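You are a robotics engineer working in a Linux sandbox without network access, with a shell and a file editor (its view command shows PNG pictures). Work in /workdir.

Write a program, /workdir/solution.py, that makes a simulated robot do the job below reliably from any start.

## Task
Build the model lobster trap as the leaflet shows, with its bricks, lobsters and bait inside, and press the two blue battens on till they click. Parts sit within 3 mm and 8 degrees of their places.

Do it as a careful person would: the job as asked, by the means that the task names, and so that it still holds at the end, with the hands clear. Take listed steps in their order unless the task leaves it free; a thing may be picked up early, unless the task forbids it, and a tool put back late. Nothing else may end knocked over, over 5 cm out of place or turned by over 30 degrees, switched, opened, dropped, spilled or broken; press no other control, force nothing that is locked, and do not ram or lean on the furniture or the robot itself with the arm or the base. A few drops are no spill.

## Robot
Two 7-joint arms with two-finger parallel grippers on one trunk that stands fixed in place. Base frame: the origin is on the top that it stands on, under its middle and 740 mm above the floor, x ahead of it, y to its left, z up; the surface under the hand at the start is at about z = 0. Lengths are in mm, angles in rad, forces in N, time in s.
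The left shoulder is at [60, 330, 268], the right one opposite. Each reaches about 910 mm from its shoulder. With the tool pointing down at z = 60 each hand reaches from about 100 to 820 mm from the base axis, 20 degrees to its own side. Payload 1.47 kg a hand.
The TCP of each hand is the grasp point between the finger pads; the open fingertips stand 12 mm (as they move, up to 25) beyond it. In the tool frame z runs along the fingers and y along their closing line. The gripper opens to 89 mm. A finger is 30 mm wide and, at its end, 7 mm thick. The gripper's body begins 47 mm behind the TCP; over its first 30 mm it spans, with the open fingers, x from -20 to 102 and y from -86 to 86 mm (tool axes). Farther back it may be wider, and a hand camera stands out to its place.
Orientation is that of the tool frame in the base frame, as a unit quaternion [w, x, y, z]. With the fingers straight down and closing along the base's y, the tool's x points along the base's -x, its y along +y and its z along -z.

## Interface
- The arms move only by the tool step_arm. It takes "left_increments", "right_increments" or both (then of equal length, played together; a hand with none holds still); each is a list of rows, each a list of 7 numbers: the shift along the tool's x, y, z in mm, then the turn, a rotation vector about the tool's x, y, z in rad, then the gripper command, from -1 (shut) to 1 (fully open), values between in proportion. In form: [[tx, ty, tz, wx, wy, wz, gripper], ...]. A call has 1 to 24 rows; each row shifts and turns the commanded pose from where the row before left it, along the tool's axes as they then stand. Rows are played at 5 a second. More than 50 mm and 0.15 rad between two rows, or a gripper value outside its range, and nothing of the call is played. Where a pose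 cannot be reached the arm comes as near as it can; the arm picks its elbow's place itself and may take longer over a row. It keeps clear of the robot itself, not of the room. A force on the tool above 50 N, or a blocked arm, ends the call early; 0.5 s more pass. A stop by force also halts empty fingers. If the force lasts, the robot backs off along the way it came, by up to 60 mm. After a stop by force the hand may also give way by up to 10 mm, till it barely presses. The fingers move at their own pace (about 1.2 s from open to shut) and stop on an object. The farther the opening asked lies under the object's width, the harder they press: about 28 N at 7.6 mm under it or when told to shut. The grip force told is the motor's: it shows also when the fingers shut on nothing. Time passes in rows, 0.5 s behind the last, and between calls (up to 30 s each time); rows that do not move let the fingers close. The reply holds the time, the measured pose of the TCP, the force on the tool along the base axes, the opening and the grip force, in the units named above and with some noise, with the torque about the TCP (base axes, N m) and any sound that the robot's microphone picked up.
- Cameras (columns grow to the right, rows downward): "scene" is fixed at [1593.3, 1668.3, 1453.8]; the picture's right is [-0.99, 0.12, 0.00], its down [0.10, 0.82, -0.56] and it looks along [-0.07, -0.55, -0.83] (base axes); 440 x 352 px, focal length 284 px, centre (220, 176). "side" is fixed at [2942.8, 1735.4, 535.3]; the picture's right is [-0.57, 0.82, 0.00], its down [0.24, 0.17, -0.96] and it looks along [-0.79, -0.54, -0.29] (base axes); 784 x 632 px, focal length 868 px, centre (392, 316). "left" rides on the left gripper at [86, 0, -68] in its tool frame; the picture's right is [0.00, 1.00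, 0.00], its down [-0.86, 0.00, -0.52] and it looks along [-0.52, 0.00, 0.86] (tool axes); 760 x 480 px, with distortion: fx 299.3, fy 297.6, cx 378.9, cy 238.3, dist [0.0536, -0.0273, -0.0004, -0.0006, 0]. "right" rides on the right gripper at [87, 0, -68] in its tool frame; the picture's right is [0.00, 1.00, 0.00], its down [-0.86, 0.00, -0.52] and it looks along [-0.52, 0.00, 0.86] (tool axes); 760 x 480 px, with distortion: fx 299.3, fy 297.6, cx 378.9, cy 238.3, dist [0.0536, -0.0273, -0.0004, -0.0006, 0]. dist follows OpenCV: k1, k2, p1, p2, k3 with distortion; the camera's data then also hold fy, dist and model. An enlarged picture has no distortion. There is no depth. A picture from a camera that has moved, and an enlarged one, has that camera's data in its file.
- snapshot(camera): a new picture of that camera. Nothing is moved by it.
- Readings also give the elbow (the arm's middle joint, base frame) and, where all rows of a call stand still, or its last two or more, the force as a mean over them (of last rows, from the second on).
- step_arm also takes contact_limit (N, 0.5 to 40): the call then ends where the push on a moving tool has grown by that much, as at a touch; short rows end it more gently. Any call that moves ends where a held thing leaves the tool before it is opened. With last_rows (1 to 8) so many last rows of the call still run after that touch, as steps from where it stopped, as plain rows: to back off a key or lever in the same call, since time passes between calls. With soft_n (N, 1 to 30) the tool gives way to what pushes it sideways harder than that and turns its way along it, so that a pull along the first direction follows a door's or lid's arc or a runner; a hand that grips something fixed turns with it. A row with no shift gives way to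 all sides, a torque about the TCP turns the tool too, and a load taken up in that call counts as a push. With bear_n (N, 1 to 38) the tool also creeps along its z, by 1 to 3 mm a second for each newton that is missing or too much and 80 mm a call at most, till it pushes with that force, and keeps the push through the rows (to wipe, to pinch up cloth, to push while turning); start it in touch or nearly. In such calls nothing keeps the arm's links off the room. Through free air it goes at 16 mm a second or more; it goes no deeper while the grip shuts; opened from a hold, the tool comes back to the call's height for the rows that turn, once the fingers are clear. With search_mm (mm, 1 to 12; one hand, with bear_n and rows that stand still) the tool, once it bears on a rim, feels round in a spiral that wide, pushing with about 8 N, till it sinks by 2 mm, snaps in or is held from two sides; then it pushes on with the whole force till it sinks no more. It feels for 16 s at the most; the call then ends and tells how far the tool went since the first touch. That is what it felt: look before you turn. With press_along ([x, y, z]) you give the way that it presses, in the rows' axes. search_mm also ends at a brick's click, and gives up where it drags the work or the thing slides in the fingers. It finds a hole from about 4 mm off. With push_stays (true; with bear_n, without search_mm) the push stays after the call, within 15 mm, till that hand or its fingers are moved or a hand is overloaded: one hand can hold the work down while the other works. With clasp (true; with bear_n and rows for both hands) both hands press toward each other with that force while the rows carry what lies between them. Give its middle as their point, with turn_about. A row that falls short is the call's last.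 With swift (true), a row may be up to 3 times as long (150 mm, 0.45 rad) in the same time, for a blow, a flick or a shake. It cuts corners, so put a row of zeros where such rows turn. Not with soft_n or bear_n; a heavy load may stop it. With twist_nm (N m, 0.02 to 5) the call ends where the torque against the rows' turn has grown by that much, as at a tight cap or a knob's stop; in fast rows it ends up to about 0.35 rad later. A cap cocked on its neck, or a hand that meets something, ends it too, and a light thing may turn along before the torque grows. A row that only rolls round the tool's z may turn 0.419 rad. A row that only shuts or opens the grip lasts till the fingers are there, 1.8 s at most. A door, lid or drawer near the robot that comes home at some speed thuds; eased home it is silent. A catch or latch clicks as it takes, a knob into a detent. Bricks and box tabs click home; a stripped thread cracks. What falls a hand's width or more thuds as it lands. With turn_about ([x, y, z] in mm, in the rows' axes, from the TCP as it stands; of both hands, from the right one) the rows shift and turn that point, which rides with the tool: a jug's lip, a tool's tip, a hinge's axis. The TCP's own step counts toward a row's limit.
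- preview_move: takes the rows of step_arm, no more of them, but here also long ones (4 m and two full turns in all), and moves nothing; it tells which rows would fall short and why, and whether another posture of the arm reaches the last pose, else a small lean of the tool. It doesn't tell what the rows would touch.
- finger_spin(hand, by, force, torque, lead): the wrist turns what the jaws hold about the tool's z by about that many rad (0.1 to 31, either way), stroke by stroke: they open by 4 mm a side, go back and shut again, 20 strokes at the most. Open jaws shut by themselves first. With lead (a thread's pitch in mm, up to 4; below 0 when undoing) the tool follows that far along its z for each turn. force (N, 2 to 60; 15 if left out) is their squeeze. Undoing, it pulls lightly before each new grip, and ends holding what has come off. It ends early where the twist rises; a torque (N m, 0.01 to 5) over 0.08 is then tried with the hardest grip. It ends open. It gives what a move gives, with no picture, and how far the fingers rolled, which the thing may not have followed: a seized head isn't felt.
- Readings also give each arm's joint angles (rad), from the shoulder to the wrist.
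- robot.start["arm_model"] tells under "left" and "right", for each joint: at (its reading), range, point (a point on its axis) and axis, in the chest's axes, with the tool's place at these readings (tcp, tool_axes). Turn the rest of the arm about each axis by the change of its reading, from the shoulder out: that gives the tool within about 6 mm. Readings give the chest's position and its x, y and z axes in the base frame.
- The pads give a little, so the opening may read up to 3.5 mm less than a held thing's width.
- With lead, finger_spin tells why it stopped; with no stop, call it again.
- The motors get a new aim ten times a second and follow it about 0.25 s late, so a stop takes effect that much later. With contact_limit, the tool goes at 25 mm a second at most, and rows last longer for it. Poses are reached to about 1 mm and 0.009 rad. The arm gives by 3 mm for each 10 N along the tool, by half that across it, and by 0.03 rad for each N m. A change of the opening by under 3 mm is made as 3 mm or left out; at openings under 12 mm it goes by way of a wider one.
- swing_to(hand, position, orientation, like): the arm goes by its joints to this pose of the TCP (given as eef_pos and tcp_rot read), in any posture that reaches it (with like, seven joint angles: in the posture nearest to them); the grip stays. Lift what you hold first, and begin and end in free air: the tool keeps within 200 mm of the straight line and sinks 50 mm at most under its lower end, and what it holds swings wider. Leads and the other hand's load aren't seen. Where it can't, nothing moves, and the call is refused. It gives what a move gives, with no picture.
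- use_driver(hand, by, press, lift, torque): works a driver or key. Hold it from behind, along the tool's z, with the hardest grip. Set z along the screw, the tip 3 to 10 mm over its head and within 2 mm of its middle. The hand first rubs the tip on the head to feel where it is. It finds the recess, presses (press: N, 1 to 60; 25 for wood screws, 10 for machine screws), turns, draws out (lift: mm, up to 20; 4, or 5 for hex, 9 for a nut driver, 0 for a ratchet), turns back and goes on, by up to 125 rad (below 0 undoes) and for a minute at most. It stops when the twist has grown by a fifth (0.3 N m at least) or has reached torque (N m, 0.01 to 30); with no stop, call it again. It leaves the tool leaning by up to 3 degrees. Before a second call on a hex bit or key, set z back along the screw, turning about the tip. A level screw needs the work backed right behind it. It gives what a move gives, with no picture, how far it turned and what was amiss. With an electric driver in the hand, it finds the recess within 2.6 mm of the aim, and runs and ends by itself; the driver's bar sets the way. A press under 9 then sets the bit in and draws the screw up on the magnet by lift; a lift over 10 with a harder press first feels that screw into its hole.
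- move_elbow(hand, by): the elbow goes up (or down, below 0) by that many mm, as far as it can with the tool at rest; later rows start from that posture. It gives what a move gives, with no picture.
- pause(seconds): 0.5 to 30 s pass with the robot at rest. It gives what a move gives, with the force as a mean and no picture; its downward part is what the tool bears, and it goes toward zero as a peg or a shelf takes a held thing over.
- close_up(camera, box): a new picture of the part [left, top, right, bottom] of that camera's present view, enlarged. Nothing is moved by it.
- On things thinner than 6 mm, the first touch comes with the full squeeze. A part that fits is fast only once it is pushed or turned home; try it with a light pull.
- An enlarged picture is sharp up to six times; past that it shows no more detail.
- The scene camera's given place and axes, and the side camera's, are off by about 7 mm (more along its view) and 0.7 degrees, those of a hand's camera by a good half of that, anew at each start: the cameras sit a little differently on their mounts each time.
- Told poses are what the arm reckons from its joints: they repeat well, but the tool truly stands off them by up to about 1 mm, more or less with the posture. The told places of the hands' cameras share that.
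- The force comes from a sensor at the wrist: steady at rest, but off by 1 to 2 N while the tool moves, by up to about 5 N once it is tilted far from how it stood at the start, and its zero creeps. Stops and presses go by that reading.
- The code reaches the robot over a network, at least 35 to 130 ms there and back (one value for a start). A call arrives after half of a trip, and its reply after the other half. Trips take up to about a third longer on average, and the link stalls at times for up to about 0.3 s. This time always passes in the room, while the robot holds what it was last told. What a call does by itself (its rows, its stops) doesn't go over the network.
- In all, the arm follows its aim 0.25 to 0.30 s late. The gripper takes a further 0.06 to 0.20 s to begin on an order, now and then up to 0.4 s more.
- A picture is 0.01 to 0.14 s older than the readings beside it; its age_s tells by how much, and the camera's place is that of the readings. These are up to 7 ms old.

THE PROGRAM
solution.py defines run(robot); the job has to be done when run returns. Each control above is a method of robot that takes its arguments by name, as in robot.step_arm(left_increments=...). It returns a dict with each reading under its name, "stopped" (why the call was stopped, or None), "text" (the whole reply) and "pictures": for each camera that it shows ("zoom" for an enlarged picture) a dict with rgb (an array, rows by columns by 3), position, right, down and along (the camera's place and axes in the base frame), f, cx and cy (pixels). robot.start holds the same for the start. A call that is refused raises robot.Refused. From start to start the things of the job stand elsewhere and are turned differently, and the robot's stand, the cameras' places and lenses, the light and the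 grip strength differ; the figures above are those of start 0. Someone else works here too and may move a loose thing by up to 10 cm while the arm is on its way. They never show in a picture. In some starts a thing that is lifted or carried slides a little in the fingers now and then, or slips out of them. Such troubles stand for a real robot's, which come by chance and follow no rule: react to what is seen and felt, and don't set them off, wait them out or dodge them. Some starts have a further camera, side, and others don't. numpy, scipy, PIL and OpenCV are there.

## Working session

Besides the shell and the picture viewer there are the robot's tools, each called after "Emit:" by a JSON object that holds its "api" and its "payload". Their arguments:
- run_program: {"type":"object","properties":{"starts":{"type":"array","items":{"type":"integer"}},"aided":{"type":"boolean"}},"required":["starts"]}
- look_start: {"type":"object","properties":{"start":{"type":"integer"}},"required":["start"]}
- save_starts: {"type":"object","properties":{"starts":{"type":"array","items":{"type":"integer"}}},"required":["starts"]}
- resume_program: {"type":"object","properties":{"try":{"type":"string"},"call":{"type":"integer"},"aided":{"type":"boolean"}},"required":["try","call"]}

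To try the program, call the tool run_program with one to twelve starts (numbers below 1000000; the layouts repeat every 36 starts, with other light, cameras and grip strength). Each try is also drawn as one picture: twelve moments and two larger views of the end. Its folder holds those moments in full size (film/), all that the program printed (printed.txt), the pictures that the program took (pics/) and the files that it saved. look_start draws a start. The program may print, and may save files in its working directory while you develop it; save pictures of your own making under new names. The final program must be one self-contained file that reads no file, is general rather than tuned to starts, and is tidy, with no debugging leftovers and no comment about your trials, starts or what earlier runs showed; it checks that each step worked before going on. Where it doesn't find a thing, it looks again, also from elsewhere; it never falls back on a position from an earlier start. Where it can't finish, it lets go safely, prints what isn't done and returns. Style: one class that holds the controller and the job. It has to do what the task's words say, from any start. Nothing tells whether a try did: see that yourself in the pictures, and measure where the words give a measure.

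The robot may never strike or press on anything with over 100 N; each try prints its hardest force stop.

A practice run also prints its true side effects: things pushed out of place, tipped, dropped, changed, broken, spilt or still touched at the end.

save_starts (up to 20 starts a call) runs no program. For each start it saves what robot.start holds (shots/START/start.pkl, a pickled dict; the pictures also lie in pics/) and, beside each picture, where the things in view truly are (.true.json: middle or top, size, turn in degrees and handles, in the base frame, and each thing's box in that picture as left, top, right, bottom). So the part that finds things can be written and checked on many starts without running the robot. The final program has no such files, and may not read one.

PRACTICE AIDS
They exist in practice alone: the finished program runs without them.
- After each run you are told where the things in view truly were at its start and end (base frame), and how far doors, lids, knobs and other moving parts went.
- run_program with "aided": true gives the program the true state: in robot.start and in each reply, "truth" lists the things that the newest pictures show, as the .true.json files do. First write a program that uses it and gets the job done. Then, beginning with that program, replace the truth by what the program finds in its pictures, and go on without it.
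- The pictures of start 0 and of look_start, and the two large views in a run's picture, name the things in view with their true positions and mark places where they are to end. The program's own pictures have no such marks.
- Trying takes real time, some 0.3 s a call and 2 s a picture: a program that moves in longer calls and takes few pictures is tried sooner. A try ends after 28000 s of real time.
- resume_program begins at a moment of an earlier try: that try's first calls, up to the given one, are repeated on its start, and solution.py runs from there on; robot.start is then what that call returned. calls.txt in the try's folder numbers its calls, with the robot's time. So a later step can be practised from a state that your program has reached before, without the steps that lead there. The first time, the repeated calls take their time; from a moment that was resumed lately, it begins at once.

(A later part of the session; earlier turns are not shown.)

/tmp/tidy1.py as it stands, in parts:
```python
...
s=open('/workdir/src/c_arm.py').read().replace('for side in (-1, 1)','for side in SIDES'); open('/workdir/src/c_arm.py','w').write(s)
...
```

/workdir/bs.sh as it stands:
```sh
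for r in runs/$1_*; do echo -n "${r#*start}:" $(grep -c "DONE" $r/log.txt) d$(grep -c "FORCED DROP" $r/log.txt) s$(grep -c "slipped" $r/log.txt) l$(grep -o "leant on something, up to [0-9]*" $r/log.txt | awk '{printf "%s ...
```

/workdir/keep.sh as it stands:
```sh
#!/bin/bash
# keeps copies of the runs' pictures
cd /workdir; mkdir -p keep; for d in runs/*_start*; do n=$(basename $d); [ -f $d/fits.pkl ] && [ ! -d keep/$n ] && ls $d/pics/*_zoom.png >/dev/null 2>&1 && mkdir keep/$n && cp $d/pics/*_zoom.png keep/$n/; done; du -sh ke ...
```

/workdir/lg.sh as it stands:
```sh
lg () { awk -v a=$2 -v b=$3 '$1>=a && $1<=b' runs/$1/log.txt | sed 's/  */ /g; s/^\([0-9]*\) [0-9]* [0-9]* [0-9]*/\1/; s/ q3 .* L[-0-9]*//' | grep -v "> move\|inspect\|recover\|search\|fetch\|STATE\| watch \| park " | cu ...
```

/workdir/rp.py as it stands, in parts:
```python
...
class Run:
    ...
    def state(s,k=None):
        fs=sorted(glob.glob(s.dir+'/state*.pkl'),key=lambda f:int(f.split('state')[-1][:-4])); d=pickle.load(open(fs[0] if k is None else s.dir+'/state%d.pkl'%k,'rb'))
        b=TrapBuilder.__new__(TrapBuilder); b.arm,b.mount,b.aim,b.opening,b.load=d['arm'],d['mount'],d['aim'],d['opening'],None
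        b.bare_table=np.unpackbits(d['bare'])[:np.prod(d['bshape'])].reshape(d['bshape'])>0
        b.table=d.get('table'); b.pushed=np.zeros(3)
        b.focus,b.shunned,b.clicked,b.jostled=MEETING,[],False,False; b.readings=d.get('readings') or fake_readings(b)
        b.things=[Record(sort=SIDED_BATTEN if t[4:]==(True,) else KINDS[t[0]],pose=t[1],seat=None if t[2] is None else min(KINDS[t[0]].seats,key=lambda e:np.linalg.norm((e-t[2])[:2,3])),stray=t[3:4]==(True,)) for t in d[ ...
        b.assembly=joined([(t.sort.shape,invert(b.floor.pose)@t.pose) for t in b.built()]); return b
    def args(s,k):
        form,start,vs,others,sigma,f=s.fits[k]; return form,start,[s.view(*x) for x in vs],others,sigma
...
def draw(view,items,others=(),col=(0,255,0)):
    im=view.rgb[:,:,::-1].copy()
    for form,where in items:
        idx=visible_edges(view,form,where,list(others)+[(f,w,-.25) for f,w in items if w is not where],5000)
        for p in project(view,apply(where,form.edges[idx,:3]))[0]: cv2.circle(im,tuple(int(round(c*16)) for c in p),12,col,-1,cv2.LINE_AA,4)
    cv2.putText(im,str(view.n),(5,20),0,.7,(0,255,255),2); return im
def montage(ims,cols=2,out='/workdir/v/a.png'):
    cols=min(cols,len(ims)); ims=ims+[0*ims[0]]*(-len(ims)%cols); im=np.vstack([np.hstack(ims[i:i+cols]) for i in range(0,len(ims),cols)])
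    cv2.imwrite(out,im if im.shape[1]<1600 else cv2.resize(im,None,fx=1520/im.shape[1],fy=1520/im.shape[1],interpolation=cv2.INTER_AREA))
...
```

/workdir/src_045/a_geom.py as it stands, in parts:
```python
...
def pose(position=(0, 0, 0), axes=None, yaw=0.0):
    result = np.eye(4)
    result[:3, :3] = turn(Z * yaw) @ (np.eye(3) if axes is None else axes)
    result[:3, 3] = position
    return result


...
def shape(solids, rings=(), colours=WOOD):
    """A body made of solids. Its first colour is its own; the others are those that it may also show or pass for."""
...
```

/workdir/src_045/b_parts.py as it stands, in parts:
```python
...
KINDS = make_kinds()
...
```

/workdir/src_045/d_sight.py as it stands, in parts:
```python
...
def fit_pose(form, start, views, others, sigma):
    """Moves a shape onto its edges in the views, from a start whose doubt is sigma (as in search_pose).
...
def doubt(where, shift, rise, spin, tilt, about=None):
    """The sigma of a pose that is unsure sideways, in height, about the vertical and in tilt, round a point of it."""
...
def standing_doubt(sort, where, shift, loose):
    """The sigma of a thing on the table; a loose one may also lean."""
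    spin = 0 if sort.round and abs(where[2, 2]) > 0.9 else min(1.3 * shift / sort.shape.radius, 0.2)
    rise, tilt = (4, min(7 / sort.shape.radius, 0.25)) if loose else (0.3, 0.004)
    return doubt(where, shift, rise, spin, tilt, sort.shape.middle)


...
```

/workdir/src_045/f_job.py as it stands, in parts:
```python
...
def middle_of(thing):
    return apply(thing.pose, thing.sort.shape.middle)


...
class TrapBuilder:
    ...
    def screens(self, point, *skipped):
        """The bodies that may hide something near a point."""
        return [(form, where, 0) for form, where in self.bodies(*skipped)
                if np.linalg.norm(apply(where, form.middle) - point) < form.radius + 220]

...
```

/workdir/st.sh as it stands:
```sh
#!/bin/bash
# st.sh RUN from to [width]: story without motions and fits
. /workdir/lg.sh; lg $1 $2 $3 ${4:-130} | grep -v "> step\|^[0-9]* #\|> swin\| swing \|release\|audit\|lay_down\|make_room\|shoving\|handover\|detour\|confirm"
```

```bash
cd /workdir && ./keep.sh; bash bs.sh 045; ./st.sh 045_start339 0 500 200 | tail -60
```

```text
9.5G	keep
334: 17 d0 s1 l | 335: 17 d0 s0 l | 336: 17 d0 s0 l | 337: 17 d0 s3 l | 338: 17 d0 s0 l | 339: 8 d0 s1 l7, | 340: 17 d0 s0 l5, | 341: 17 d0 s0 l | 342: 17 d0 s0 l | 343: 17 d0 s0 l | 344: 17 d0 s2 l | 345: 17 d0 s1 l | 
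300 review [443.2 309.8 160.2]
306 locate #149 end frame [100, 101, 102] 0.48/0.71[434. 310. 60.] 0.24/0.62[451. 306. 61.]
306 fallen #150 end frame [100, 101, 102] 0.53/0.78[434. 310. 59.]
306 review [434.39 310.19 58.88] 142.8236870098267 4 0.7749999999999999
314 locate #154 end frame [103, 104, 105, 106] 0.51/0.72[435. 310. 60.]
314 fallen #155 end frame [103, 104, 105, 106] 0.53/0.75[435. 310. 59.]
314 plan left 1.39 16 26 [434.62 310.46 59.46] z [-0.5 0.01 -0.87] to [528.06 169.2 63. ] z [ 0.5 -0.01 -0.87] True
314 pick True
316 SETBACK the end frame isn't where it was
318 review [434.62 310.46 59.46]
324 locate #164 end frame [108, 109, 110] 0.50/0.69[434. 310. 60.] 0.26/0.74[435. 322. 61.]
324 fallen #165 end frame [108, 109, 110] 0.51/0.78[434. 311. 59.]
324 review [434.34 310.58 58.79] 142.8236870098267 4 0.7749999999999999
332 locate #169 end frame [111, 112, 113, 114] 0.49/0.71[435. 310. 61.] 0.26/0.89[438. 335. 61.]
332 fallen #170 end frame [111, 112, 113, 114] 0.54/0.75[435. 310. 59.]
332 plan left 1.39 16 26 [434.52 310.19 59.42] z [-0. 0.01 -1. ] to [528.06 169.2 63. ] z [ 0. -0. -1.] True
332 pick True
334 SETBACK the end frame isn't where it was
336 review [434.52 310.19 59.42]
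342 locate #179 end frame [116, 117, 118] 0.50/0.71[435. 310. 60.] 0.23/0.73[435. 319. 61.]
342 fallen #180 end frame [116, 117, 118] 0.52/0.77[434. 310. 59.]
342 review [434.39 310.33 59.29] 142.8236870098267 4 0.7749999999999999
350 locate #184 end frame [119, 120, 121, 122] 0.50/0.71[435. 310. 61.]
350 fallen #185 end frame [119, 120, 121, 122] 0.53/0.77[435. 310. 59.]
350 plan left 2.09 16 26 [434.54 310.44 59.28] z [ 0.5 0.01 -0.87] to [528.06 169.2 63. ] z [ 0.5 -0.01 -0.87] True
350 pick True
352 SETBACK the end frame isn't where it was
354 review [434.54 310.44 59.28]
360 plan left 2.16 16 26 [434.37 310.38 59.15] z [-0.5 0.01 -0.86] to [528.06 169.2 63. ] z [ 0.5 -0.01 -0.87] True
360 pick True
364 SETBACK the end frame isn't where it was
366 review [434.37 310.38 59.15]
372 locate #203 end frame [129, 130, 131] 0.51/0.70[434. 310. 60.] 0.25/0.74[434. 319. 61.] 0.24/0.61[449. 307. 61.]
372 fallen #204 end frame [129, 130, 131] 0.53/0.76[434. 310. 59.]
372 review [434.44 310.47 59.34] 142.8236870098267 4 0.7749999999999999
380 locate #208 end frame [132, 133, 134, 135] 0.51/0.68[435. 310. 61.]
380 fallen #209 end frame [132, 133, 134, 135] 0.54/0.75[435. 310. 59.]
380 plan left 2.68 16 26 [434.56 309.96 59.18] z [-0.5 0.01 -0.86] to [528.06 169.2 63. ] z [ 0.5 -0.01 -0.87] True
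380 pick True
382 SETBACK the end frame isn't where it was
384 review [434.56 309.96 59.18]
390 locate #218 end frame [137, 138, 139] 0.51/0.71[434. 310. 60.]
390 fallen #219 end frame [137, 138, 139] 0.51/0.71[434. 310. 60.]
390 review [434.5 310.25 60.4 ] 142.8236870098267 4 0.7749999999999999
398 locate #223 end frame [140, 141, 142, 143] 0.52/0.71[434. 310. 61.]
398 fallen #224 end frame [140, 141, 142, 143] 0.54/0.76[434. 310. 59.]
398 plan left 2.82 16 26 [434.42 310.43 59.22] z [ 0.5 0.01 -0.87] to [528.06 169.2 63. ] z [ 0.5 -0.01 -0.87] True
398 pick True
400 SETBACK the end frame isn't where it was
402 review [434.42 310.43 59.22]
408 locate #233 end frame [145, 146, 147] 0.50/0.70[434. 310. 60.]
408 fallen #234 end frame [145, 146, 147] 0.52/0.77[434. 310. 59.]
408 review [434.47 310.32 59.12] 142.8236870098267 4 0.7749999999999999
416 locate #238 end frame [148, 149, 150, 151] 0.51/0.70[434. 310. 61.]
416 fallen #239 end frame [148, 149, 150, 151] 0.55/0.75[435. 310. 59.]
416 plan left 3.36 16 26 [434.52 310.09 59.3 ] z [ 0.5 0. -0.87] to [528.06 169.2 63. ] z [ 0.5 -0.01 -0.87] True
416 pick True
418 SETBACK the end frame isn't where it was
418 stand_back
423 END rss 568
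```

```bash
cd /workdir && ./st.sh 045_start339 0 305 220 | grep -n "frame\|SETBACK\|review\|leant" | head -60; grep -n "STATE" runs/045_start339/log.txt | head
```

```text
15:55 locate #10 end frame [12, 13, 14] 0.66/0.95[435. 265. 60.] 0.46/0.93[435. 310. 60.] 0.44/0.97[435. 355. 60.]
16:55 locate #11 end frame [15, 16, 17] 0.31/0.66[ 434. -172. 61.] 0.29/0.62[ 387. -279. 61.]
17:55 locate #12 net frame [12, 13, 14] 0.53/0.96[435. 355. 53.] 0.47/0.89[435. 265. 53.]
18:55 locate #13 net frame [15, 16, 17] 0.23/0.58[ 382. -236. 53.] 0.21/0.38[ 437. -277. 53.]
25:55 locate #20 end frame [12, 13, 14] 0.48/0.93[435. 310. 61.]
26:55 locate #21 end frame [15, 16, 17] 0.25/0.54[ 387. -274. 61.] 0.18/0.48[ 437. -222. 61.]
52:158 review [354.82 9.79 13.76] 121.33361134628436
53:165 review [525. 53.85 23. ]
73:268 DONE end frame
76:272 SETBACK the end frame isn't where it was
77:274 review [434.63 310.14 60.53]
80:282 SETBACK the end frame isn't where it was
81:284 review [434.83 309.98 60.22]
84:298 SETBACK the end frame slipped out of the fingers
85:300 review [443.2 309.8 160.2]
76:55 132 69 458  STATE 55 rss 313
116:79 211 72 567  STATE 79 rss 313
155:102 253 74 637  STATE 102 rss 313
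191:122 285 76 695  STATE 122 rss 313
229:144 326 80 764  STATE 144 rss 313
275:171 393 87 856  STATE 171 rss 313
312:192 433 90 915  STATE 192 rss 313
354:217 480 94 988  STATE 217 rss 313
399:244 532 97 1074  STATE 244 rss 313
440:268 579 101 1150  STATE 268 rss 313
```

```bash
cd /workdir && grep -n "#1[0-2] \|#20 " runs/045_start339/log.txt | cut -c1-250; sed -n 440,520p runs/045_start339/log.txt | cut -c1-200; python rp.py 045_start339 v 12 13 14
```

```text
62:55 132 38 309   locate #10 end frame [12, 13, 14] 0.66/0.95[435. 265.  60.] 0.46/0.93[435. 310.  60.] 0.44/0.97[435. 355.  60.]
63:55 132 39 317   locate #11 end frame [15, 16, 17] 0.31/0.66[ 434. -172.   61.] 0.29/0.62[ 387. -279.   61.]
64:55 132 40 322   locate #12 net frame [12, 13, 14] 0.53/0.96[435. 355.  53.] 0.47/0.89[435. 265.  53.]
72:55 132 64 445   locate #20 end frame [12, 13, 14] 0.48/0.93[435. 310.  61.]
268 579 101 1150  STATE 268 rss 313
268 579 101 1150  search end frame
268 579 101 1150  fetch end frame [115.   0.  20.]
268 579 102 1150   plan left 0.12 16 26 [434.63 310.14  60.53] z [-0.  0. -1.] to [528.06 169.2   63.  ] z [ 0. -0. -1.] True
268 579 102 1150   pick   True
269 586 102 1156    > step l 24  [438.9 294.  166.5] e [ 4.2 15.9 -1.5] F [ 0.5  0.1 -0.9] g 25.7 q3 -0.11 q7 -0.01 L81 
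270 587 102 1157    > step l 4  [434.6 309.7 166.2] e [-0.1  0.2 -1.2] F [ 0.7  0.2 -0.6] g 25.7 q3 -0.12 q7 0.09 L80 
270 587 102 1157    watch right end frame [528.06 169.2   20.  ] [-0.    0.   88.99]
271 590 102 1159     > step r 11  [557.3   5.4 214.8] e [-0.6 -0.4 -0.1] F [-1.  -1.4 -0.1] g 88.7 q3 0.05 q7 1.74 L21 
272 590 102 1160    #131 end frame [90] sh 0.29 ti 0.87 n 316 d [ 0.51 -0.47 -0.  ] deg [-0.02 -0.02 -0.11]
272 590 102 1160    SETBACK the end frame isn't where it was
272 590 102 1160  recover
273 591 102 1161   > step l 2  [434.7 309.6 166.2] e [0. 0. 0.] F [ 0.6  0.1 -0.6] g 25.7 q3 -0.12 q7 0.09 L80 
274 592 102 1162   > step r 2  [557.3   5.3 214.8] e [0. 0. 0.] F [-1.  -1.1 -0.1] g 88.7 q3 0.05 q7 1.74 L21 
274 592 102 1162   review [434.63 310.14  60.53]
274 592 102 1162    inspect [434.63 310.14  20.  ] 200 3
275 597 102 1167     > step l 18  [418.1 402.7 257.6] e [ 0.  -0.2 -0.3] F [ 0.6  0.2 -0.9] g 88.7 q3 0.02 q7 1.69 L76 
277 602 102 1172     > step l 21  [523.8 278.7 257.6] e [ 0.5 -1.  -0.2] F [ 0.6  0.3 -0.9] g 88.7 q3 -0.11 q7 -0.26 L78 
279 607 102 1176     > step l 18  [388.4 229.2 257. ] e [-0.9 -0.4  0.2] F [ 0.8  0.3 -0.7] g 88.7 q3 -0.26 q7 -1.84 L101 
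280 607 102 1177    #132 batten [91, 92, 93] sh 0.68 ti 1.00 n 633 d [ 0.77 -0.69  0.29] deg [-0.01  0.06  0.19]
280 607 102 1177    #133 batten [91, 92, 93] sh 0.67 ti 1.00 n 477 d [ 0.65 -0.59  0.29] deg [0.01 0.07 0.45]
280 607 103 1177    #134 net frame [91, 92, 93] sh 0.67 ti 0.91 n 1206 d [ 0.1  -0.05 -0.43] deg [ 0.08 -0.04 -0.15]
280 607 103 1178    #135 end frame [91, 92, 93] sh 0.50 ti 0.74 n 1677 d [ 0.2  -0.15 -0.31] deg [ 0.04  0.09 -0.1 ]
280 607 103 1178    #136 tray [91, 92, 93] sh 0.90 ti 0.95 n 626 d [ 0.44  0.29 -0.31] deg [-0.01 -0.1  -0.08]
280 607 103 1178  STATE 280 rss 313
280 607 103 1178  search end frame
280 607 103 1178  fetch end frame [115.   0.  20.]
280 607 103 1178   plan left 0.89 16 26 [434.83 309.98  60.22] z [-0.  0. -1.] to [528.06 169.2   63.  ] z [ 0. -0. -1.] True
280 607 103 1178   pick   True
281 613 103 1184    > step l 20  [426.8 309.2 152.9] e [-0.1  0.5 -0.3] F [ 0.9  0.3 -0.5] g 25.7 q3 -0.04 q7 0.07 L78 
281 613 103 1184    watch right end frame [528.06 169.2   20.  ] [-8.    0.   88.99]
282 613 104 1185    #137 end frame [94] sh 0.41 ti 0.87 n 310 d [ 0.06 -0.19 -0.01] deg [-0.02 -0.01 -0.01]
282 613 104 1185    SETBACK the end frame isn't where it was
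282 613 104 1185  recover
283 615 104 1187   > step l 5  [427.2 309.4 164.8] e [ 0.4 -0.2  0.1] F [ 0.8  0.1 -0.7] g 25.7 q3 -0.04 q7 0.07 L79 
284 616 104 1188   > step r 2  [557.3   5.2 214.8] e [0. 0. 0.] F [-1.3 -1.4  0. ] g 88.7 q3 0.05 q7 1.74 L21 
284 616 104 1188   review [434.83 309.98  60.22]
284 616 104 1188    inspect [434.83 309.98  20.  ] 200 3
285 622 104 1193     > step l 18  [417.7 402.8 257.4] e [ 0.3 -0.8 -0.1] F [ 1.   0.2 -0.9] g 88.7 q3 0.13 q7 1.66 L74 
287 626 104 1199     > step l 21  [523.2 278.5 257.7] e [-0.2 -0.6 -0.4] F [ 1.   0.5 -0.9] g 88.7 q3 0.00 q7 -0.27 L75 
289 631 104 1204     > step l 18  [388.  228.6 257.6] e [-0.1 -0.1 -0.3] F [ 1.3  0.3 -0.6] g 88.7 q3 -0.13 q7 -1.88 L94 
290 631 104 1205    #138 batten [95, 96, 97] sh 0.75 ti 1.00 n 645 d [-0.03 -0.11  0.02] deg [ 0.01 -0.01  0.07]
290 631 104 1205    #139 batten [95, 96, 97] sh 0.70 ti 1.00 n 528 d [ 0.16 -0.35  0.26] deg [-0.01 -0.03 -0.33]
290 631 104 1205    #140 net frame [95, 96, 97] sh 0.69 ti 0.90 n 1208 d [ 0.08 -0.13 -0.52] deg [ 0.01 -0.08  0.12]
290 631 104 1205    #141 end frame [95, 96, 97] sh 0.53 ti 0.75 n 1677 d [-0.06 -0.19 -0.34] deg [0.02 0.05 0.06]
290 631 104 1206    #142 tray [95, 96, 97] sh 0.85 ti 0.98 n 626 d [ 0.02 -0.26 -0.31] deg [ 0.04 -0.01  0.02]
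290 631 104 1206  STATE 290 rss 313
290 631 104 1206  search end frame
290 631 104 1206  fetch end frame [115.   0.  20.]
290 631 105 1206   plan left 1.39 16 26 [434.77 309.79  59.87] z [-0.  0. -1.] to [528.06 169.2   63.  ] z [ 0. -0. -1.] True
290 631 105 1206   pick   True
291 637 105 1212    > step l 21  [442.9 309.4 152.5] e [-0.   0.1  0.1] F [ 1.   0.1 -0.7] g 26.0 q3 0.06 q7 0.04 L74 
291 637 105 1212    watch right end frame [528.06 169.2   20.  ] [ 8.    0.   88.99]
292 637 105 1213    #143 end frame [98] sh 0.45 ti 0.86 n 318 d [ 0.16 -0.05 -0.  ] deg [-0.03 -0.03 -0.07]
293 638 105 1214    > step l 1 8 [443.1 309.3 150.5] e [ 0.1  0.2 -0.6] F [ 1.   0.3 -0.8] g 26.0 q3 0.07 q7 0.05 L74 
294 638 105 1215    #144 end frame [99] sh 0.46 ti 0.86 n 318 d [-0.05 -0.21  0.01] deg [-0.04 -0.03  0.04]
295 640 105 1216    > step l 2 8 [443.  309.7 143.5] e [ 0.  -0.3  0.5] F [ 1.1  0.3 -1. ] g 26.0 q3 0.06 q7 0.04 L74 
296 642 105 1219    > step l 11 8 [443.3 309.4 105.9] e [ 0.3  0.  -0. ] F [ 0.9  0.3 -0.6] g 26.0 q3 0.07 q7 0.06 L71 
297 644 105 1223    > step l 1  [443.2 309.4 105.8] e [0.2 0.  0.1] F [ 0.7  0.1 -0.7] g 16.1 q3 0.07 q7 0.06 L71 
298 646 105 1229    > step l 12  [443.2 309.8 160.2] e [ 0.4 -0.2 80.9] F [ 0.5  0.7 -0.7] g 0.0 q3 0.07 q7 0.05 L75 stopped in row 8 (left hand): the held thing left the tool; the commanded pose is n
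298 646 105 1229    SETBACK the end frame slipped out of the fingers
298 646 105 1229  recover
299 647 105 1233   > step l 3  [443.  309.5 164.5] e [-0.2  0.3 -0.2] F [ 0.9  0.1 -0.7] g 0.0 q3 0.07 q7 0.05 L75 
300 648 105 1235   > step r 2  [557.3   5.2 214.8] e [0. 0. 0.] F [-1.1 -1.1 -0.1] g 88.7 q3 0.05 q7 1.74 L21 
300 648 105 1235   review [443.2 309.8 160.2]
300 648 105 1235    inspect [443.2 309.8  20. ] 200 3
301 653 105 1240     > step l 18  [426.9 402.2 257.2] e [-0.3 -0.   0.1] F [ 0.8  0.5 -0.6] g 88.3 q3 0.19 q7 1.64 L73 
303 658 105 1246     > step l 21  [531.6 277.3 257.3] e [0.1 0.3 0. ] F [ 0.9  0.3 -0.8] g 88.3 q3 0.08 q7 -0.28 L73 
305 663 105 1251     > step l 18  [395.6 228.  256.8] e [0.5 0.3 0.6] F [ 0.7  0.2 -1. ] g 88.3 q3 -0.05 q7 -1.92 L89 
306 663 106 1252    #145 batten [100, 101, 102] sh 0.74 ti 1.00 n 622 d [ 0.09 -0.17  0.04] deg [ 0.   -0.02 -0.31]
306 663 106 1252    #146 batten [100, 101, 102] sh 0.76 ti 1.00 n 527 d [-0.06 -0.18  0.19] deg [-0.01 -0.05 -0.17]
306 663 106 1252    #147 net frame [100, 101, 102] sh 0.62 ti 0.92 n 1345 d [ 0.1  -0.02 -0.35] deg [-0.03 -0.05 -0.01]
306 663 106 1252    #148 tray [100, 101, 102] sh 0.81 ti 0.95 n 598 d [ 0.12  0.06 -0.21] deg [ 0.02  0.   -0.01]
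306 663 107 1253    locate #149 end frame [100, 101, 102] 0.48/0.71[434. 310.  60.] 0.24/0.62[451. 306.  61.]
306 663 113 1266    fallen #150 end frame [100, 101, 102] 0.53/0.78[434. 310.  59.]
306 663 113 1266    review [434.39 310.19  58.88] 142.8236870098267 4 0.7749999999999999
306 663 113 1266     inspect [434.39 310.19  20.  ] 142.8236870098267 4
307 672 113 1274      > step l 7  [405.8 261.5 186.2] e [-0.1  0.4  0.5] F [ 0.6  0.4 -0.8] g 88.3 q3 -0.12 q7 -2.03 L85 
309 676 113 1278      > step l 15  [477.6 273.5 186.5] e [0.1 0.3 0.2] F [ 0.9  0.4 -1.5] g 88.3 q3 0.03 q7 -0.69 L76 
311 680 113 1282      > step l 15  [477.7 346.2 186.4] e [-0.2  0.3  0.2] F [ 0.5  0.1 -1. ] g 88.3 q3 0.17 q7 0.76 L73 
313 684 114 1286      > step l 15  [406.1 359.5 186.2] e [0.3 0.2 0.5] F [ 0.9  0.3 -1. ] g 88.3 q3 0.31 q7 2.07 L73 
```

View /workdir/v/a.png

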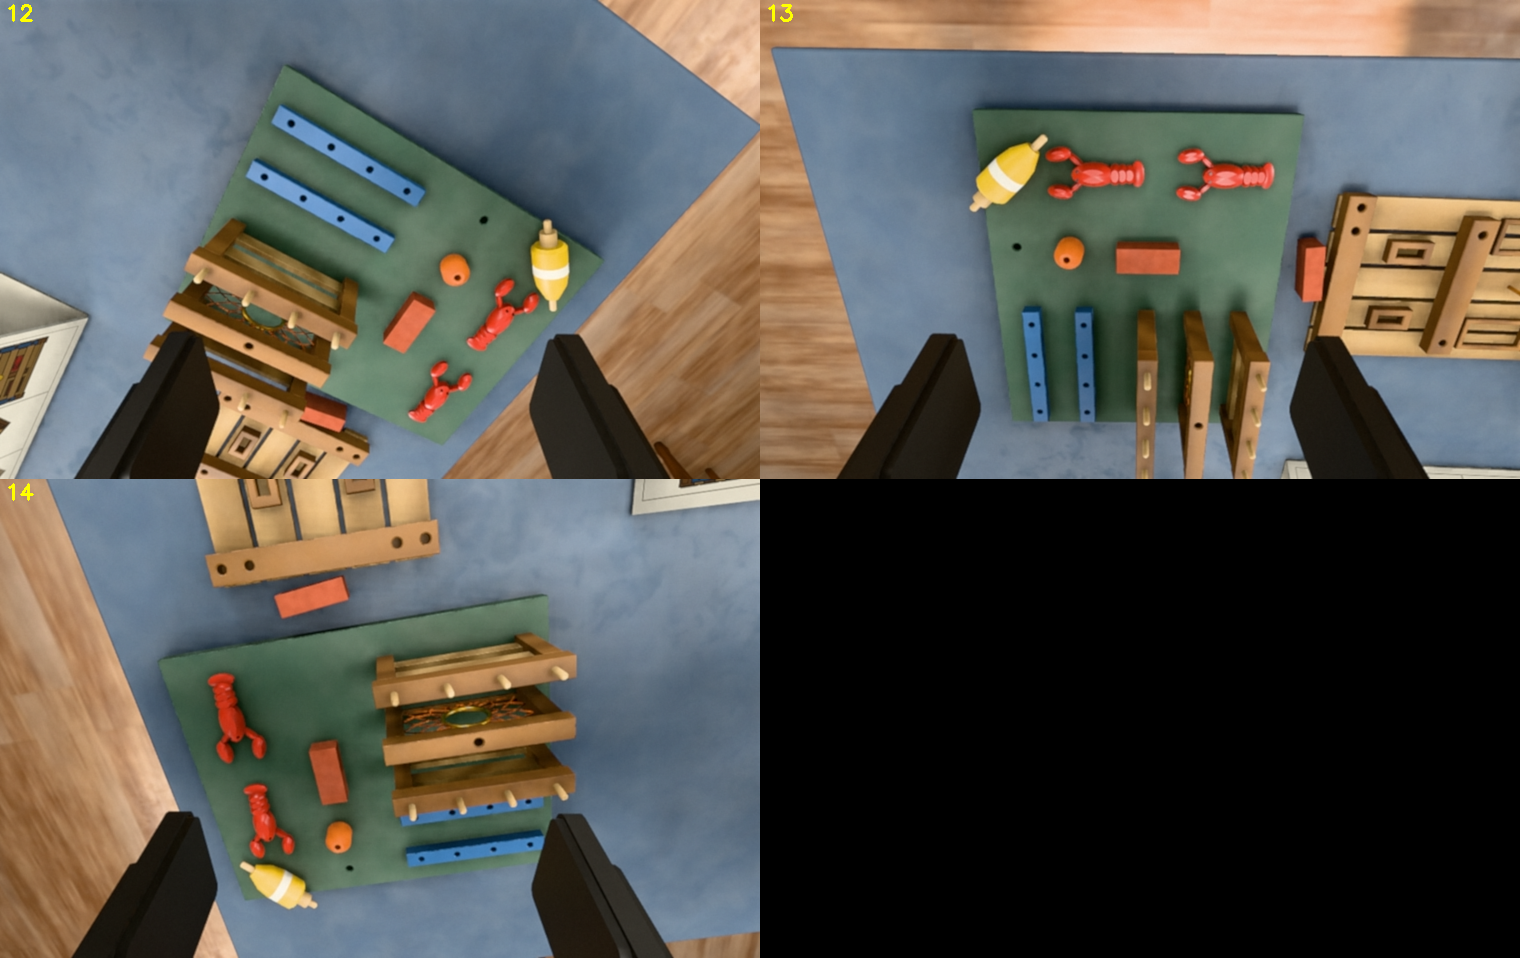

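```bash
cd /workdir && sed -n 104,265p src/d_sight.py; cat src/z_dev.py | sed -n 1,70p
```

```text
def facing_edges(form, eye):
    """The edge points of a shape that would show from a place in its own frame."""
    towards = eye - form.edges[:, :3]
    first, second = ((towards * form.edges[:, k:k + 3]).sum(1) > 0 for k in (6, 9))
    return np.flatnonzero(np.where(form.edges[:, 12] > 0, first | second, first ^ second))


def mouths(edges):
    """Edge points, with the rims of holes raised to their faces."""
    return edges[:, :3] + edges[:, 6:9] * edges[:, 13:]


def visible_edges(view, form, where, others, most):
    """Indices of the edge points that the view shows, up to about the number given."""
    eye = view.pose[:3, 3]
    index = facing_edges(form, apply(invert(where), eye))
    index = thinned(index[in_picture(view, apply(where, form.edges[index, :3]))], 2 * most)
    bodies = [(form, where, -0.25)] + others + view.blockers
    return index[~hidden(eye, apply(where, mouths(form.edges[index])), bodies)]


def visible_inner(view, form, where, others):
    """The points inside a shape at which the view should show its colour."""
    points = apply(where, form.inner)
    return form.inner[in_picture(view, points) & ~hidden(view.pose[:3, 3], points, others + view.blockers)]


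def pixel_slopes(view, where, local):
    """The pixels of a body's points, their depths, and how the pixels move with a twist of the body."""
    pixels, depth = project(view, apply(where, local))
    lens = np.concatenate([np.tile(np.eye(2) * view.f, (len(local), 1, 1)), (view.centre - pixels)[..., None]], 2)
    by_shift = lens / depth[:, None, None] @ view.pose[:3, :3].T @ where[:3, :3]
    return pixels, depth, np.concatenate([by_shift, np.cross(local[:, None], by_shift)], 2)


def edge_normals(slopes, edges):
    return unit((slopes[..., :3] @ edges[:, 3:6, None])[:, ::-1, 0]) * (-1, 1)


def doubled(normals):
    return np.c_[normals[:, 0] ** 2 - normals[:, 1] ** 2, 2 * normals[:, 0] * normals[:, 1]].astype(np.float32)


# ---------------------------------------------------------------- fitting shapes to pictures

def evened(slopes):
    """Weights that favour the few edge points which alone pin down some way of moving."""
    lever = (slopes @ np.linalg.inv(slopes.T @ slopes + np.diag([3.0] * 3 + [3e3] * 3)) * slopes).sum(1)
    return 0.5 + 0.5 * lever / max(lever.mean(), 1e-9)


def pose_scores(form, where, twists, views, others, blur):
    """How well edges and colour agree with the views for each twist of a pose; blur is in mm."""
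    edge, tint, edge_count, tint_count = 0, 0, 30, 10
    twists = twists.astype(np.float32)
    for view in views:
        edges = form.edges[visible_edges(view, form, where, others, 700 // (len(views) + 1))]
        if len(edges):
            pixels, depth, slopes = pixel_slopes(view, where, edges[:, :3])
            normals = edge_normals(slopes, edges)
            weights = evened((normals[:, None] @ slopes)[:, 0] * depth[:, None] / view.f)
            level = int(np.clip(np.rint(np.log2(blur * view.f / np.median(depth))), 0, 5))
            moved = (twists @ slopes.reshape(-1, 6).T.astype(np.float32) + pixels.ravel()) / 2 ** level
            field = sample(edge_map(view, level), moved.reshape(len(twists), -1, 2))
            edge = edge + field.reshape(len(twists), -1) @ (doubled(normals) * weights[:, None]).ravel()
            edge_count += len(edges)
        inner = thinned(visible_inner(view, form, where, others), 60)
        if len(inner):
            pixels, _, slopes = pixel_slopes(view, where, inner)
            moved = (twists @ slopes.reshape(-1, 6).T + pixels.ravel()).reshape(len(twists), -1, 2)
            tint = tint + sample(colour_map(view, form.colours), moved).sum(1) / 255
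            tint_count += len(inner)
    return np.zeros(len(twists)) + edge / edge_count + 0.4 * tint / tint_count


def search_pose(form, start, views, others, sigma):
    """The best pose found by ever narrower random draws; sigma maps normal draws to twists of the start."""
    rng = np.random.default_rng(0)
    extent = np.linalg.norm(sigma[:3]) + 0.5 * form.radius * np.linalg.norm(sigma[3:])
    rounds = int(np.clip(np.log(max(extent, 0.1) / 0.5) / np.log(1.7), 1, 8))
    where, parents, offset = start, np.zeros((1, 6)), np.zeros(6)
    for stage in range(rounds):
        scale = 1.3 / 1.7 ** stage
        count = 900 if stage == 0 else 400
        draws = np.vstack([parents, parents[np.arange(count) % len(parents)] + scale * rng.normal(size=(count, 6))])
        scores = pose_scores(form, where, (draws - offset) @ sigma.T, views, others, 0.1 * extent * scale)
        parents = draws[np.argsort(0.003 * (draws ** 2).sum(1) - scores)[:max(3, 14 - 3 * stage)]]
        where, offset = twisted(where, sigma @ (parents[0] - offset)), parents[0]
    return where


def nearest_edges(view, colours, pixels, normals, spread):
    """For each edge point, the offset in pixels to the likeliest edge in the picture, and that edge's merit."""
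    reach = int(np.clip(2.5 * np.median(spread), 3, 40))
    steps = np.arange(-reach - 2, reach + 3)
    across = pixels[:, None] + normals[:, None] * steps[None, :, None]
    along = normals[:, None, ::-1] * (-1, 1)
    colour = sum(sample(view.smooth, across + along * k) for k in (-1.5, 0, 1.5)) / 3
    change = np.linalg.norm(colour[:, 2:] - colour[:, :-2], axis=2)
    strength = change / (2 * np.sqrt(colour.mean((1, 2))[:, None] + 20))
    left, middle, right = strength[:, :-2], strength[:, 1:-1], strength[:, 2:]
    tint = sample(colour_map(view, colours), across) / 255
    merit = np.where((middle >= left) & (middle > right) & (middle > 0.25), middle / (middle + 0.8), 0)
    merit = merit * (0.15 + 0.85 * np.maximum(tint[:, :-4], tint[:, 4:]))
    offset = steps[2:-2] + 0.5 * (right - left) / np.maximum(2 * middle - left - right, 1e-6)
    best = (merit * np.exp(-0.5 * np.minimum((offset / spread[:, None]) ** 2, 50))).argmax(1)
    rows = np.arange(len(best))
    return np.where(merit[rows, best] > 0, offset[rows, best], 0), merit[rows, best]


def edge_equations(view, form, where, index, spread_mm):
    """Misses (mm) of a shape's edges in a view, their weights, and their slopes for a twist of the shape."""
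    edges = form.edges[index]
    pixels, depth, slopes = pixel_slopes(view, where, edges[:, :3])
    normals, scale = edge_normals(slopes, edges), view.f / depth
    spread = np.maximum(spread_mm * scale, 0.8)
    offset, merit = nearest_edges(view, form.colours, pixels, normals, spread)
    weight = merit / (1 + (offset / spread) ** 2) ** 2 / (0.3 ** 2 + (0.6 / scale) ** 2)
    return Record(miss=offset / scale, weight=weight, slope=(normals[:, None] @ slopes)[:, 0] / scale[:, None],
                  found=np.minimum(merit / 0.4, 1) * (np.abs(offset) < np.maximum(0.6 * scale, 1.1)))


def found_share(sets):
    """The share of edges found. It is low too where those that pin down some shift are not, as at a strip's ends."""
    found, shifts = np.concatenate([e.found for e in sets]), np.vstack([e.slope[:, :3] for e in sets])
    weakest = eigh((shifts.T * found) @ shifts + 3 * np.eye(3), shifts.T @ shifts + 3 * np.eye(3))[0][0]
    return min(sum(e.found @ evened(e.slope) for e in sets) / (len(found) + 5), 1.6 * weakest)


def fit_pose(form, start, views, others, sigma):
    """Moves a shape onto its edges in the views, from a start whose doubt is sigma (as in search_pose).

    Gives the pose, the share of visible edges found, their number, the share of its colour, and the weight of
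    the evidence for twists of the pose.
    """
    where, evidence, share, count = search_pose(form, start, views, others, sigma), np.zeros((6, 6)), 0.0, 0
    trust = np.linalg.inv(sigma @ sigma.T + np.diag([1e-6] * 3 + [1e-10] * 3))
    for stage, spread in enumerate((1.0, 0.8, 0.6, 0.5, 0.4, 0.35)):
        if stage % 3 == 0:
            indices = [visible_edges(view, form, where, others, 1600 // (len(views) + 1)) for view in views]
        sets = [edge_equations(view, form, where, index, spread) for view, index in zip(views, indices) if len(index)]
        if sets:
            evidence = sum((e.slope.T * e.weight) @ e.slope for e in sets) / 6
            pull = trust @ twist_between(where, start) + sum((e.slope.T * e.weight) @ e.miss for e in sets) / 6
            where = twisted(where, np.linalg.solve(trust + evidence, pull))
            share, count = found_share(sets), sum(len(e.found) for e in sets)
    inner = [(view, apply(where, visible_inner(view, form, where, others))) for view in views]
    tint = [value for view, points in inner if len(points)
            for value in sample(colour_map(view, form.colours), project(view, points)[0][None])[0]]
    return Record(pose=where, share=share, count=count, tint=np.mean(tint) / 255 if tint else 0.0, evidence=evidence)


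def insight(form, where, eye, bodies):
    """The weight of the evidence for twists of a shape's pose that a picture from a place would give."""
    local = apply(invert(where), eye)
    edges = form.edges[thinned(facing_edges(form, local), 80)]
    edges = edges[~hidden(eye, apply(where, mouths(edges)), bodies)]
    normals = unit(np.cross(edges[:, 3:6], edges[:, :3] - local))
    slopes = np.c_[normals, np.cross(edges[:, :3], normals)]
    return slopes.T @ slopes / (1 + np.linalg.norm(local) / 200) ** 2




# ---- dev tail
import pickle as _pk, time as _t, traceback as _tb, resource as _rs, os as _os
cv2.setNumThreads(1)
np.set_printoptions(precision=2, suppress=True, linewidth=200)
_L = open('log.txt', 'w'); _F = open('fits.pkl', 'wb'); _P = _pk.Pickler(_F); _S = Record(calls=0, pics=0, depth=0, t=0, T0=_t.time(), fits=0, quiet=0)
def _log(*a):
    print('%d %.0f %.0f %.0f' % (_S.calls + CALL0, _S.t, _t.process_time(), _t.time() - _S.T0), ' ' * _S.depth, *a, file=_L, flush=True)
def _name(form):
    return next((n for n, k in KINDS.items() if k.shape is form), 'trap')
_fit = fit_pose
def fit_pose(form, start, views, others, sigma):
    f = _fit(form, start, views, others, sigma)
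    if not _S.quiet:
        _P.dump((form, start, [(v.n, v.pose, v.cast) for v in views], list(others), sigma, f)); _F.flush()
        d = apply(f.pose, form.middle) - apply(start, form.middle)
        _log('#%d' % _S.fits, _name(form), [v.n for v in views], 'sh %.2f ti %.2f n %d' % (f.share, f.tint, f.count), 'd', d, 'deg', np.degrees(turn_vector(f.pose[:3, :3] @ start[:3, :3].T)))
        _S.fits += 1
    return f
def _finder(inner, label):
    def outer(sort, *a):
        _S.quiet += 1; r = inner(sort, *a); _S.quiet -= 1; views = a[-3]
        if r: _P.dump((sort.shape, r[0].pose, [(v.n, v.pose, v.cast) for v in views], list(a[-1]), a[-2], r[0])); _F.flush(); _S.fits += 1
        _log(label, '#%d' % (_S.fits - 1) if r else '', sort.name, [v.n for v in views], ' '.join('%.2f/%.2f%s' % (f.share, f.tint, apply(f.pose, sort.shape.middle).round()) for f in r[:STOCK.get(sort.name, 1) + 1]))
        return r
    return outer
locate, locate_fallen = _finder(locate, 'locate'), _finder(locate_fallen, 'fallen')
_view_of = view_of
def view_of(picture, blockers):
    v = _view_of(picture, blockers); v.n = _S.pics; _S.pics += 1
    _P.dump(Record(n=v.n, picture={k: x for k, x in picture.items() if k != 'rgb'}, blockers=blockers)); _F.flush()
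    return v
def _traced(name):
    inner = getattr(TrapBuilder, name)
    def outer(self, *a, **k):
        _log(name, *[x if isinstance(x, (str, int, float)) else getattr(x, 'name', None) or (x[:3, 3] if getattr(x, 'shape', 0) == (4, 4) else x if getattr(x, 'shape', 0) == (3,) else '') for x in a]); _S.depth += 1
        try:
            return inner(self, *a, **k)
        except Exception as e:
            if not getattr(e, 'told', 0): _log('SETBACK', e if isinstance(e, (Setback, DeadEnd)) else _tb.format_exc()); e.told = 1
            raise
        finally:
            _S.depth -= 1
    setattr(TrapBuilder, name, outer)
for _n in 'survey review search fetch pick hand_over handover detour insert lower press confirm watch park swing inspect release set_down recover stand_back audit clear_away lay_down make_room shove shoving'.split():
    _traced(_n)
class Dev(TrapBuilder):
    dropping = None
    def call(self, control, **a):
        class Spy:
            Refused = robot_.Refused
            def __getattr__(_, name):
                def go(**a):
                    try: r = getattr(robot_, name)(**a)
                    except robot_.Refused: _S.calls += 1; raise
                    self.readings.update(r); self.told(name, a, r); return r
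                return go
        self.robot = Spy()
        if _S.calls > LIMIT: _log('LIMIT'); raise KeyboardInterrupt
        return super().call(control, **a)
    def told(self, control, a, r):
        _S.calls += 1; _S.t = r.get('time_s', _S.t)
        extra = [l for l in r['text'].split('\n') if not l.startswith(('time_s', 'left_', 'right_', 'chest', 'left joints allow', 'right joints allow', 'hardest press'))]
        if control == 'close_up':
            if r.get('truth'): _pk.dump(r['truth'], open('truth%d.pkl' % _S.pics, 'wb'))
            if any(l.startswith('heard') for l in extra): _log('> look', extra)
        else:
            h = a.get('hand') or ('left' if 'left_increments' in a else 'right')
            _log('>', control[:4], h[0], len(a.get(h + '_increments', ())), a.get('contact_limit', a.get('by', '')), np.array(r[h + '_eef_pos']), 'e', twist_between(self.aim[h], self.tool(h))[:3].round(1), 'F', np.array(r[h + '_ft_force']), 'g', r[h + '_finger_gap'], 'q3 %.2f q7 %.2f' % tuple(self.joints(h)[[2, 6]]), 'L%.0f' % ball_gap(link_balls(self.arm[h], self.joints(h)[None])[:, 1:], self.tall())[0], ' | '.join(extra).replace('the force on the tool changed by as much as was asked; the commanded pose now lies on the row\'s line, as far along as the tool got', 'TOUCH')[:300])
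```

```bash
cd /workdir && cat > t68.py <<'E'
from rp import *
import os
E_,N_=KINDS['end frame'],KINDS['net frame']
pegs=shape(E_.shape.solids[-4:])
names=sorted(os.listdir('keep'))[int(sys.argv[1])::2]
for name in names:
    try:
        R=Run(name); b=R.state()
        k=next(i for i,f in enumerate(R.fits) if abs(f[0].radius-N_.shape.radius)<.01 and f[5].share>0.4 and len(f[2])==3)
    except Exception as e: continue
    fr=[t for t in b.things if t.sort.name.endswith('frame') and t.seat is None]
    if len(fr)<3 or k>30: continue
    vs=R.args(k)[2]
    mid=np.mean([t.pose[:3,3] for t in fr],0); fr.sort(key=lambda t:np.linalg.norm(t.pose[:3,3]-mid))
    out=[]
    for t in fr:
        oth=b.screens(middle_of(t),t)
        fe,fn=[fit_pose(s.shape,t.pose,vs,oth,standing_doubt(s,t.pose,1,False)) for s in (E_,N_)]
        fp=fit_pose(pegs,fn.pose,vs,oth+[(N_.shape,fn.pose,0)],doubt(fn.pose,.3,.3,.002,.002))
        out.append((fe.share,fn.share,fp.share,fp.count))
    out=np.array(out); d=out[:,1]-out[:,0]
    print(name,fr[0].sort.name,'diff',d.round(2),'margin %.2f'%(d[0]-d[1:].max()),'pegs',out[:,2].round(2),'margin %.2f'%(out[1:,2].min()-out[0,2]),out[:,3],flush=True)
E
(python t68.py 0 > /tmp/t68a.txt &  python t68.py 1 > /tmp/t68b.txt; wait); cat /tmp/t68[ab].txt | wc -l; cat /tmp/t68[ab].txt | grep -v "net frame"; python - <<'E'
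import re,numpy as np
L=open('/tmp/t68a.txt').readlines()+open('/tmp/t68b.txt').readlines()
m=np.array([[float(x) for x in re.findall(r'margin (\S+)',l)] for l in L])
print(np.percentile(m,[0,2,10,50,100],axis=0))
for i in np.argsort(m[:,0])[:5]: print(L[i],end='')
for i in np.argsort(m[:,1])[:5]: print(L[i],end='')
E
```

```text
97
045_start339 end frame diff [ 0.02  0.03 -0.08] margin -0.01 pegs [0.18 0.64 0.66] margin 0.46 [370. 315. 319.]
[[-0.01    0.33  ]
 [ 0.2276  0.4084]
 [ 0.256   0.47  ]
 [ 0.31    0.55  ]
 [ 0.39    0.72  ]]
045_start339 end frame diff [ 0.02  0.03 -0.08] margin -0.01 pegs [0.18 0.64 0.66] margin 0.46 [370. 315. 319.]
044_start327 net frame diff [ 0.19 -0.02 -0.01] margin 0.20 pegs [0.24 0.57 0.59] margin 0.33 [369. 364. 325.]
039_start305 net frame diff [ 0.27  0.04 -0.07] margin 0.23 pegs [0.12 0.62 0.63] margin 0.50 [403. 311. 419.]
033_start186 net frame diff [ 0.2  -0.04 -0.07] margin 0.24 pegs [0.12 0.66 0.7 ] margin 0.55 [360. 332. 258.]
039_start301 net frame diff [ 0.23 -0.02 -0.04] margin 0.24 pegs [0.15 0.69 0.64] margin 0.50 [353. 385. 316.]
044_start327 net frame diff [ 0.19 -0.02 -0.01] margin 0.20 pegs [0.24 0.57 0.59] margin 0.33 [369. 364. 325.]
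039_start298 net frame diff [ 0.31  0.03 -0.06] margin 0.28 pegs [0.21 0.6  0.71] margin 0.39 [295. 342. 362.]
033_start183 net frame diff [ 0.2  -0.05 -0.07] margin 0.25 pegs [0.26 0.68 0.77] margin 0.41 [392. 333. 382.]
034_start226 net frame diff [ 0.3  -0.1  -0.03] margin 0.33 pegs [0.25 0.74 0.69] margin 0.44 [317. 363. 285.]
034_start239 net frame diff [ 0.21 -0.05 -0.08] margin 0.27 pegs [0.23 0.71 0.69] margin 0.45 [367. 360. 327.]
```

```bash
cd /workdir && for r in runs/045_*; do grep -m4 "locate.*\(end\|net\) frame" $r/log.txt | awk '$0 ~ /\] 0\.[4-9]/' | cut -c14-150; done; cat > t69.py <<'E'
from rp import *
E_,N_=KINDS['end frame'],KINDS['net frame']
R=Run('045_start339'); b=R.state(); vs=R.args(12)[2]
fr=[t for t in b.things if t.sort.name.endswith('frame')]
ims=[]
for t in fr:
  for s in (E_,N_):
    for tilt in (.004,.05):
        f=fit_pose(s.shape,t.pose,vs,[],doubt(t.pose,1,.3,.01,tilt)); print(t.pose[:3,3],s.name,tilt,'%.2f'%f.share,f.pose[:3,2],f.pose[:3,3])
t=sorted(fr,key=lambda t:t.pose[1,3])[1]
f=fit_pose(N_.shape,t.pose,vs,b.screens(middle_of(t),t),doubt(t.pose,1,.3,.01,.004)); print(f.share)
montage([draw(v,[(N_.shape,f.pose)],b.screens(middle_of(t),t)) for v in vs])
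E
python t69.py
```

```text
   locate #10 end frame [12, 13, 14] 0.77/0.94[415. 257.  60.] 0.71/0.98[411. 167.  60.] 0.49/0.95[413. 212.  60.]
   locate #12 net frame [12, 13, 14] 0.70/0.97[413. 212.  52.] 0.68/0.95[411. 167.  53.]
   locate #10 end frame [12, 13, 14] 0.81/0.97[434. 357.  61.] 0.73/0.93[434. 267.  61.] 0.57/0.93[434. 312.  61.]
   locate #12 net frame [12, 13, 14] 0.78/0.95[434. 312.  52.] 0.71/0.95[434. 357.  53.]
   locate #10 end frame [12, 13, 14] 0.75/0.91[439. 252.  61.] 0.66/0.97[440. 162.  61.] 0.54/0.94[439. 207.  61.]
   locate #12 net frame [12, 13, 14] 0.75/0.96[439. 207.  53.] 0.66/0.81[439. 252.  53.]
   locate #10 end frame [12, 13, 14] 0.74/0.94[435. 355.  60.] 0.71/0.90[435. 265.  61.] 0.49/0.94[435. 310.  61.]
   locate #12 net frame [12, 13, 14] 0.71/0.96[435. 310.  53.] 0.67/0.93[435. 355.  53.]
   locate #10 end frame [12, 13, 14] 0.77/0.97[435. 354.  60.] 0.72/0.91[435. 264.  60.] 0.47/0.92[435. 310.  61.]
   locate #12 net frame [12, 13, 14] 0.69/0.91[435. 309.  52.] 0.64/0.94[435. 354.  53.]
   locate #10 end frame [12, 13, 14] 0.66/0.95[435. 265.  60.] 0.46/0.93[435. 310.  60.] 0.44/0.97[435. 355.  60.]
   locate #12 net frame [12, 13, 14] 0.53/0.96[435. 355.  53.] 0.47/0.89[435. 265.  53.]
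   locate #10 end frame [12, 13, 14] 0.80/0.94[435. 254.  60.] 0.73/0.97[435. 164.  61.] 0.55/0.94[435. 210.  60.]
   locate #12 net frame [12, 13, 14] 0.79/0.97[435. 210.  52.] 0.69/0.87[435. 255.  53.]
   locate #10 end frame [12, 13, 14] 0.81/0.96[422. 355.  61.] 0.73/0.98[428. 265.  61.] 0.53/0.95[425. 310.  61.]
   locate #12 net frame [12, 13, 14] 0.75/0.95[425. 310.  53.] 0.72/0.96[428. 265.  53.]
   locate #10 end frame [12, 13, 14] 0.75/0.97[444. 161.  61.] 0.78/0.89[440. 251.  61.] 0.58/0.93[442. 206.  61.]
   locate #12 net frame [12, 13, 14] 0.79/0.97[442. 206.  53.] 0.71/0.95[444. 161.  53.]
   locate #10 end frame [12, 13, 14] 0.79/0.94[443. 253.  61.] 0.70/0.96[441. 163.  61.] 0.53/0.94[442. 208.  60.]
   locate #12 net frame [12, 13, 14] 0.76/0.97[442. 208.  52.] 0.70/0.87[444. 253.  53.]
   locate #9 end frame [12, 13, 14] 0.85/0.98[435. 305.  60.] 0.69/0.92[435. 215.  61.] 0.53/0.95[435. 260.  61.]
   locate #11 net frame [12, 13, 14] 0.73/0.92[435. 304.  52.] 0.69/0.93[435. 260.  52.]
   locate #10 end frame [12, 13, 14] 0.78/0.92[435. 155.  61.] 0.69/0.96[435.  65.  61.] 0.46/0.94[435. 110.  61.]
   locate #12 net frame [12, 13, 14] 0.68/0.95[435. 110.  53.] 0.66/0.93[434.  65.  53.]
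[434.55 264.82  17.47] end frame 0.004 0.67 [-0.  0.  1.] [434.54 264.8   17.2 ]
[434.55 264.82  17.47] end frame 0.05 0.67 [-0.  0.  1.] [434.55 264.8   17.19]
[434.55 264.82  17.47] net frame 0.004 0.48 [ 0. -0.  1.] [434.58 265.05  17.18]
[434.55 264.82  17.47] net frame 0.05 0.50 [ 0. -0.  1.] [434.48 265.2   17.17]
[434.72 355.1   17.63] end frame 0.004 0.46 [-0. -0.  1.] [434.62 355.17  17.07]
[434.72 355.1   17.63] end frame 0.05 0.51 [-0. -0.  1.] [434.8  355.33  16.94]
[434.72 355.1   17.63] net frame 0.004 0.56 [ 0. -0.  1.] [434.68 355.14  17.27]
[434.72 355.1   17.63] net frame 0.05 0.56 [ 0.   -0.01  1.  ] [434.63 355.38  17.27]
[434.6  310.23  17.53] end frame 0.004 0.47 [ 0. -0.  1.] [434.57 310.39  17.14]
[434.6  310.23  17.53] end frame 0.05 0.47 [ 0.   -0.01  1.  ] [434.47 310.63  17.18]
[434.6  310.23  17.53] net frame 0.004 0.41 [ 0. -0.  1.] [434.51 310.33  17.07]
[434.6  310.23  17.53] net frame 0.05 0.51 [ 0.   -0.02  1.  ] [434.32 311.38  16.95]
0.4814184672203259
```

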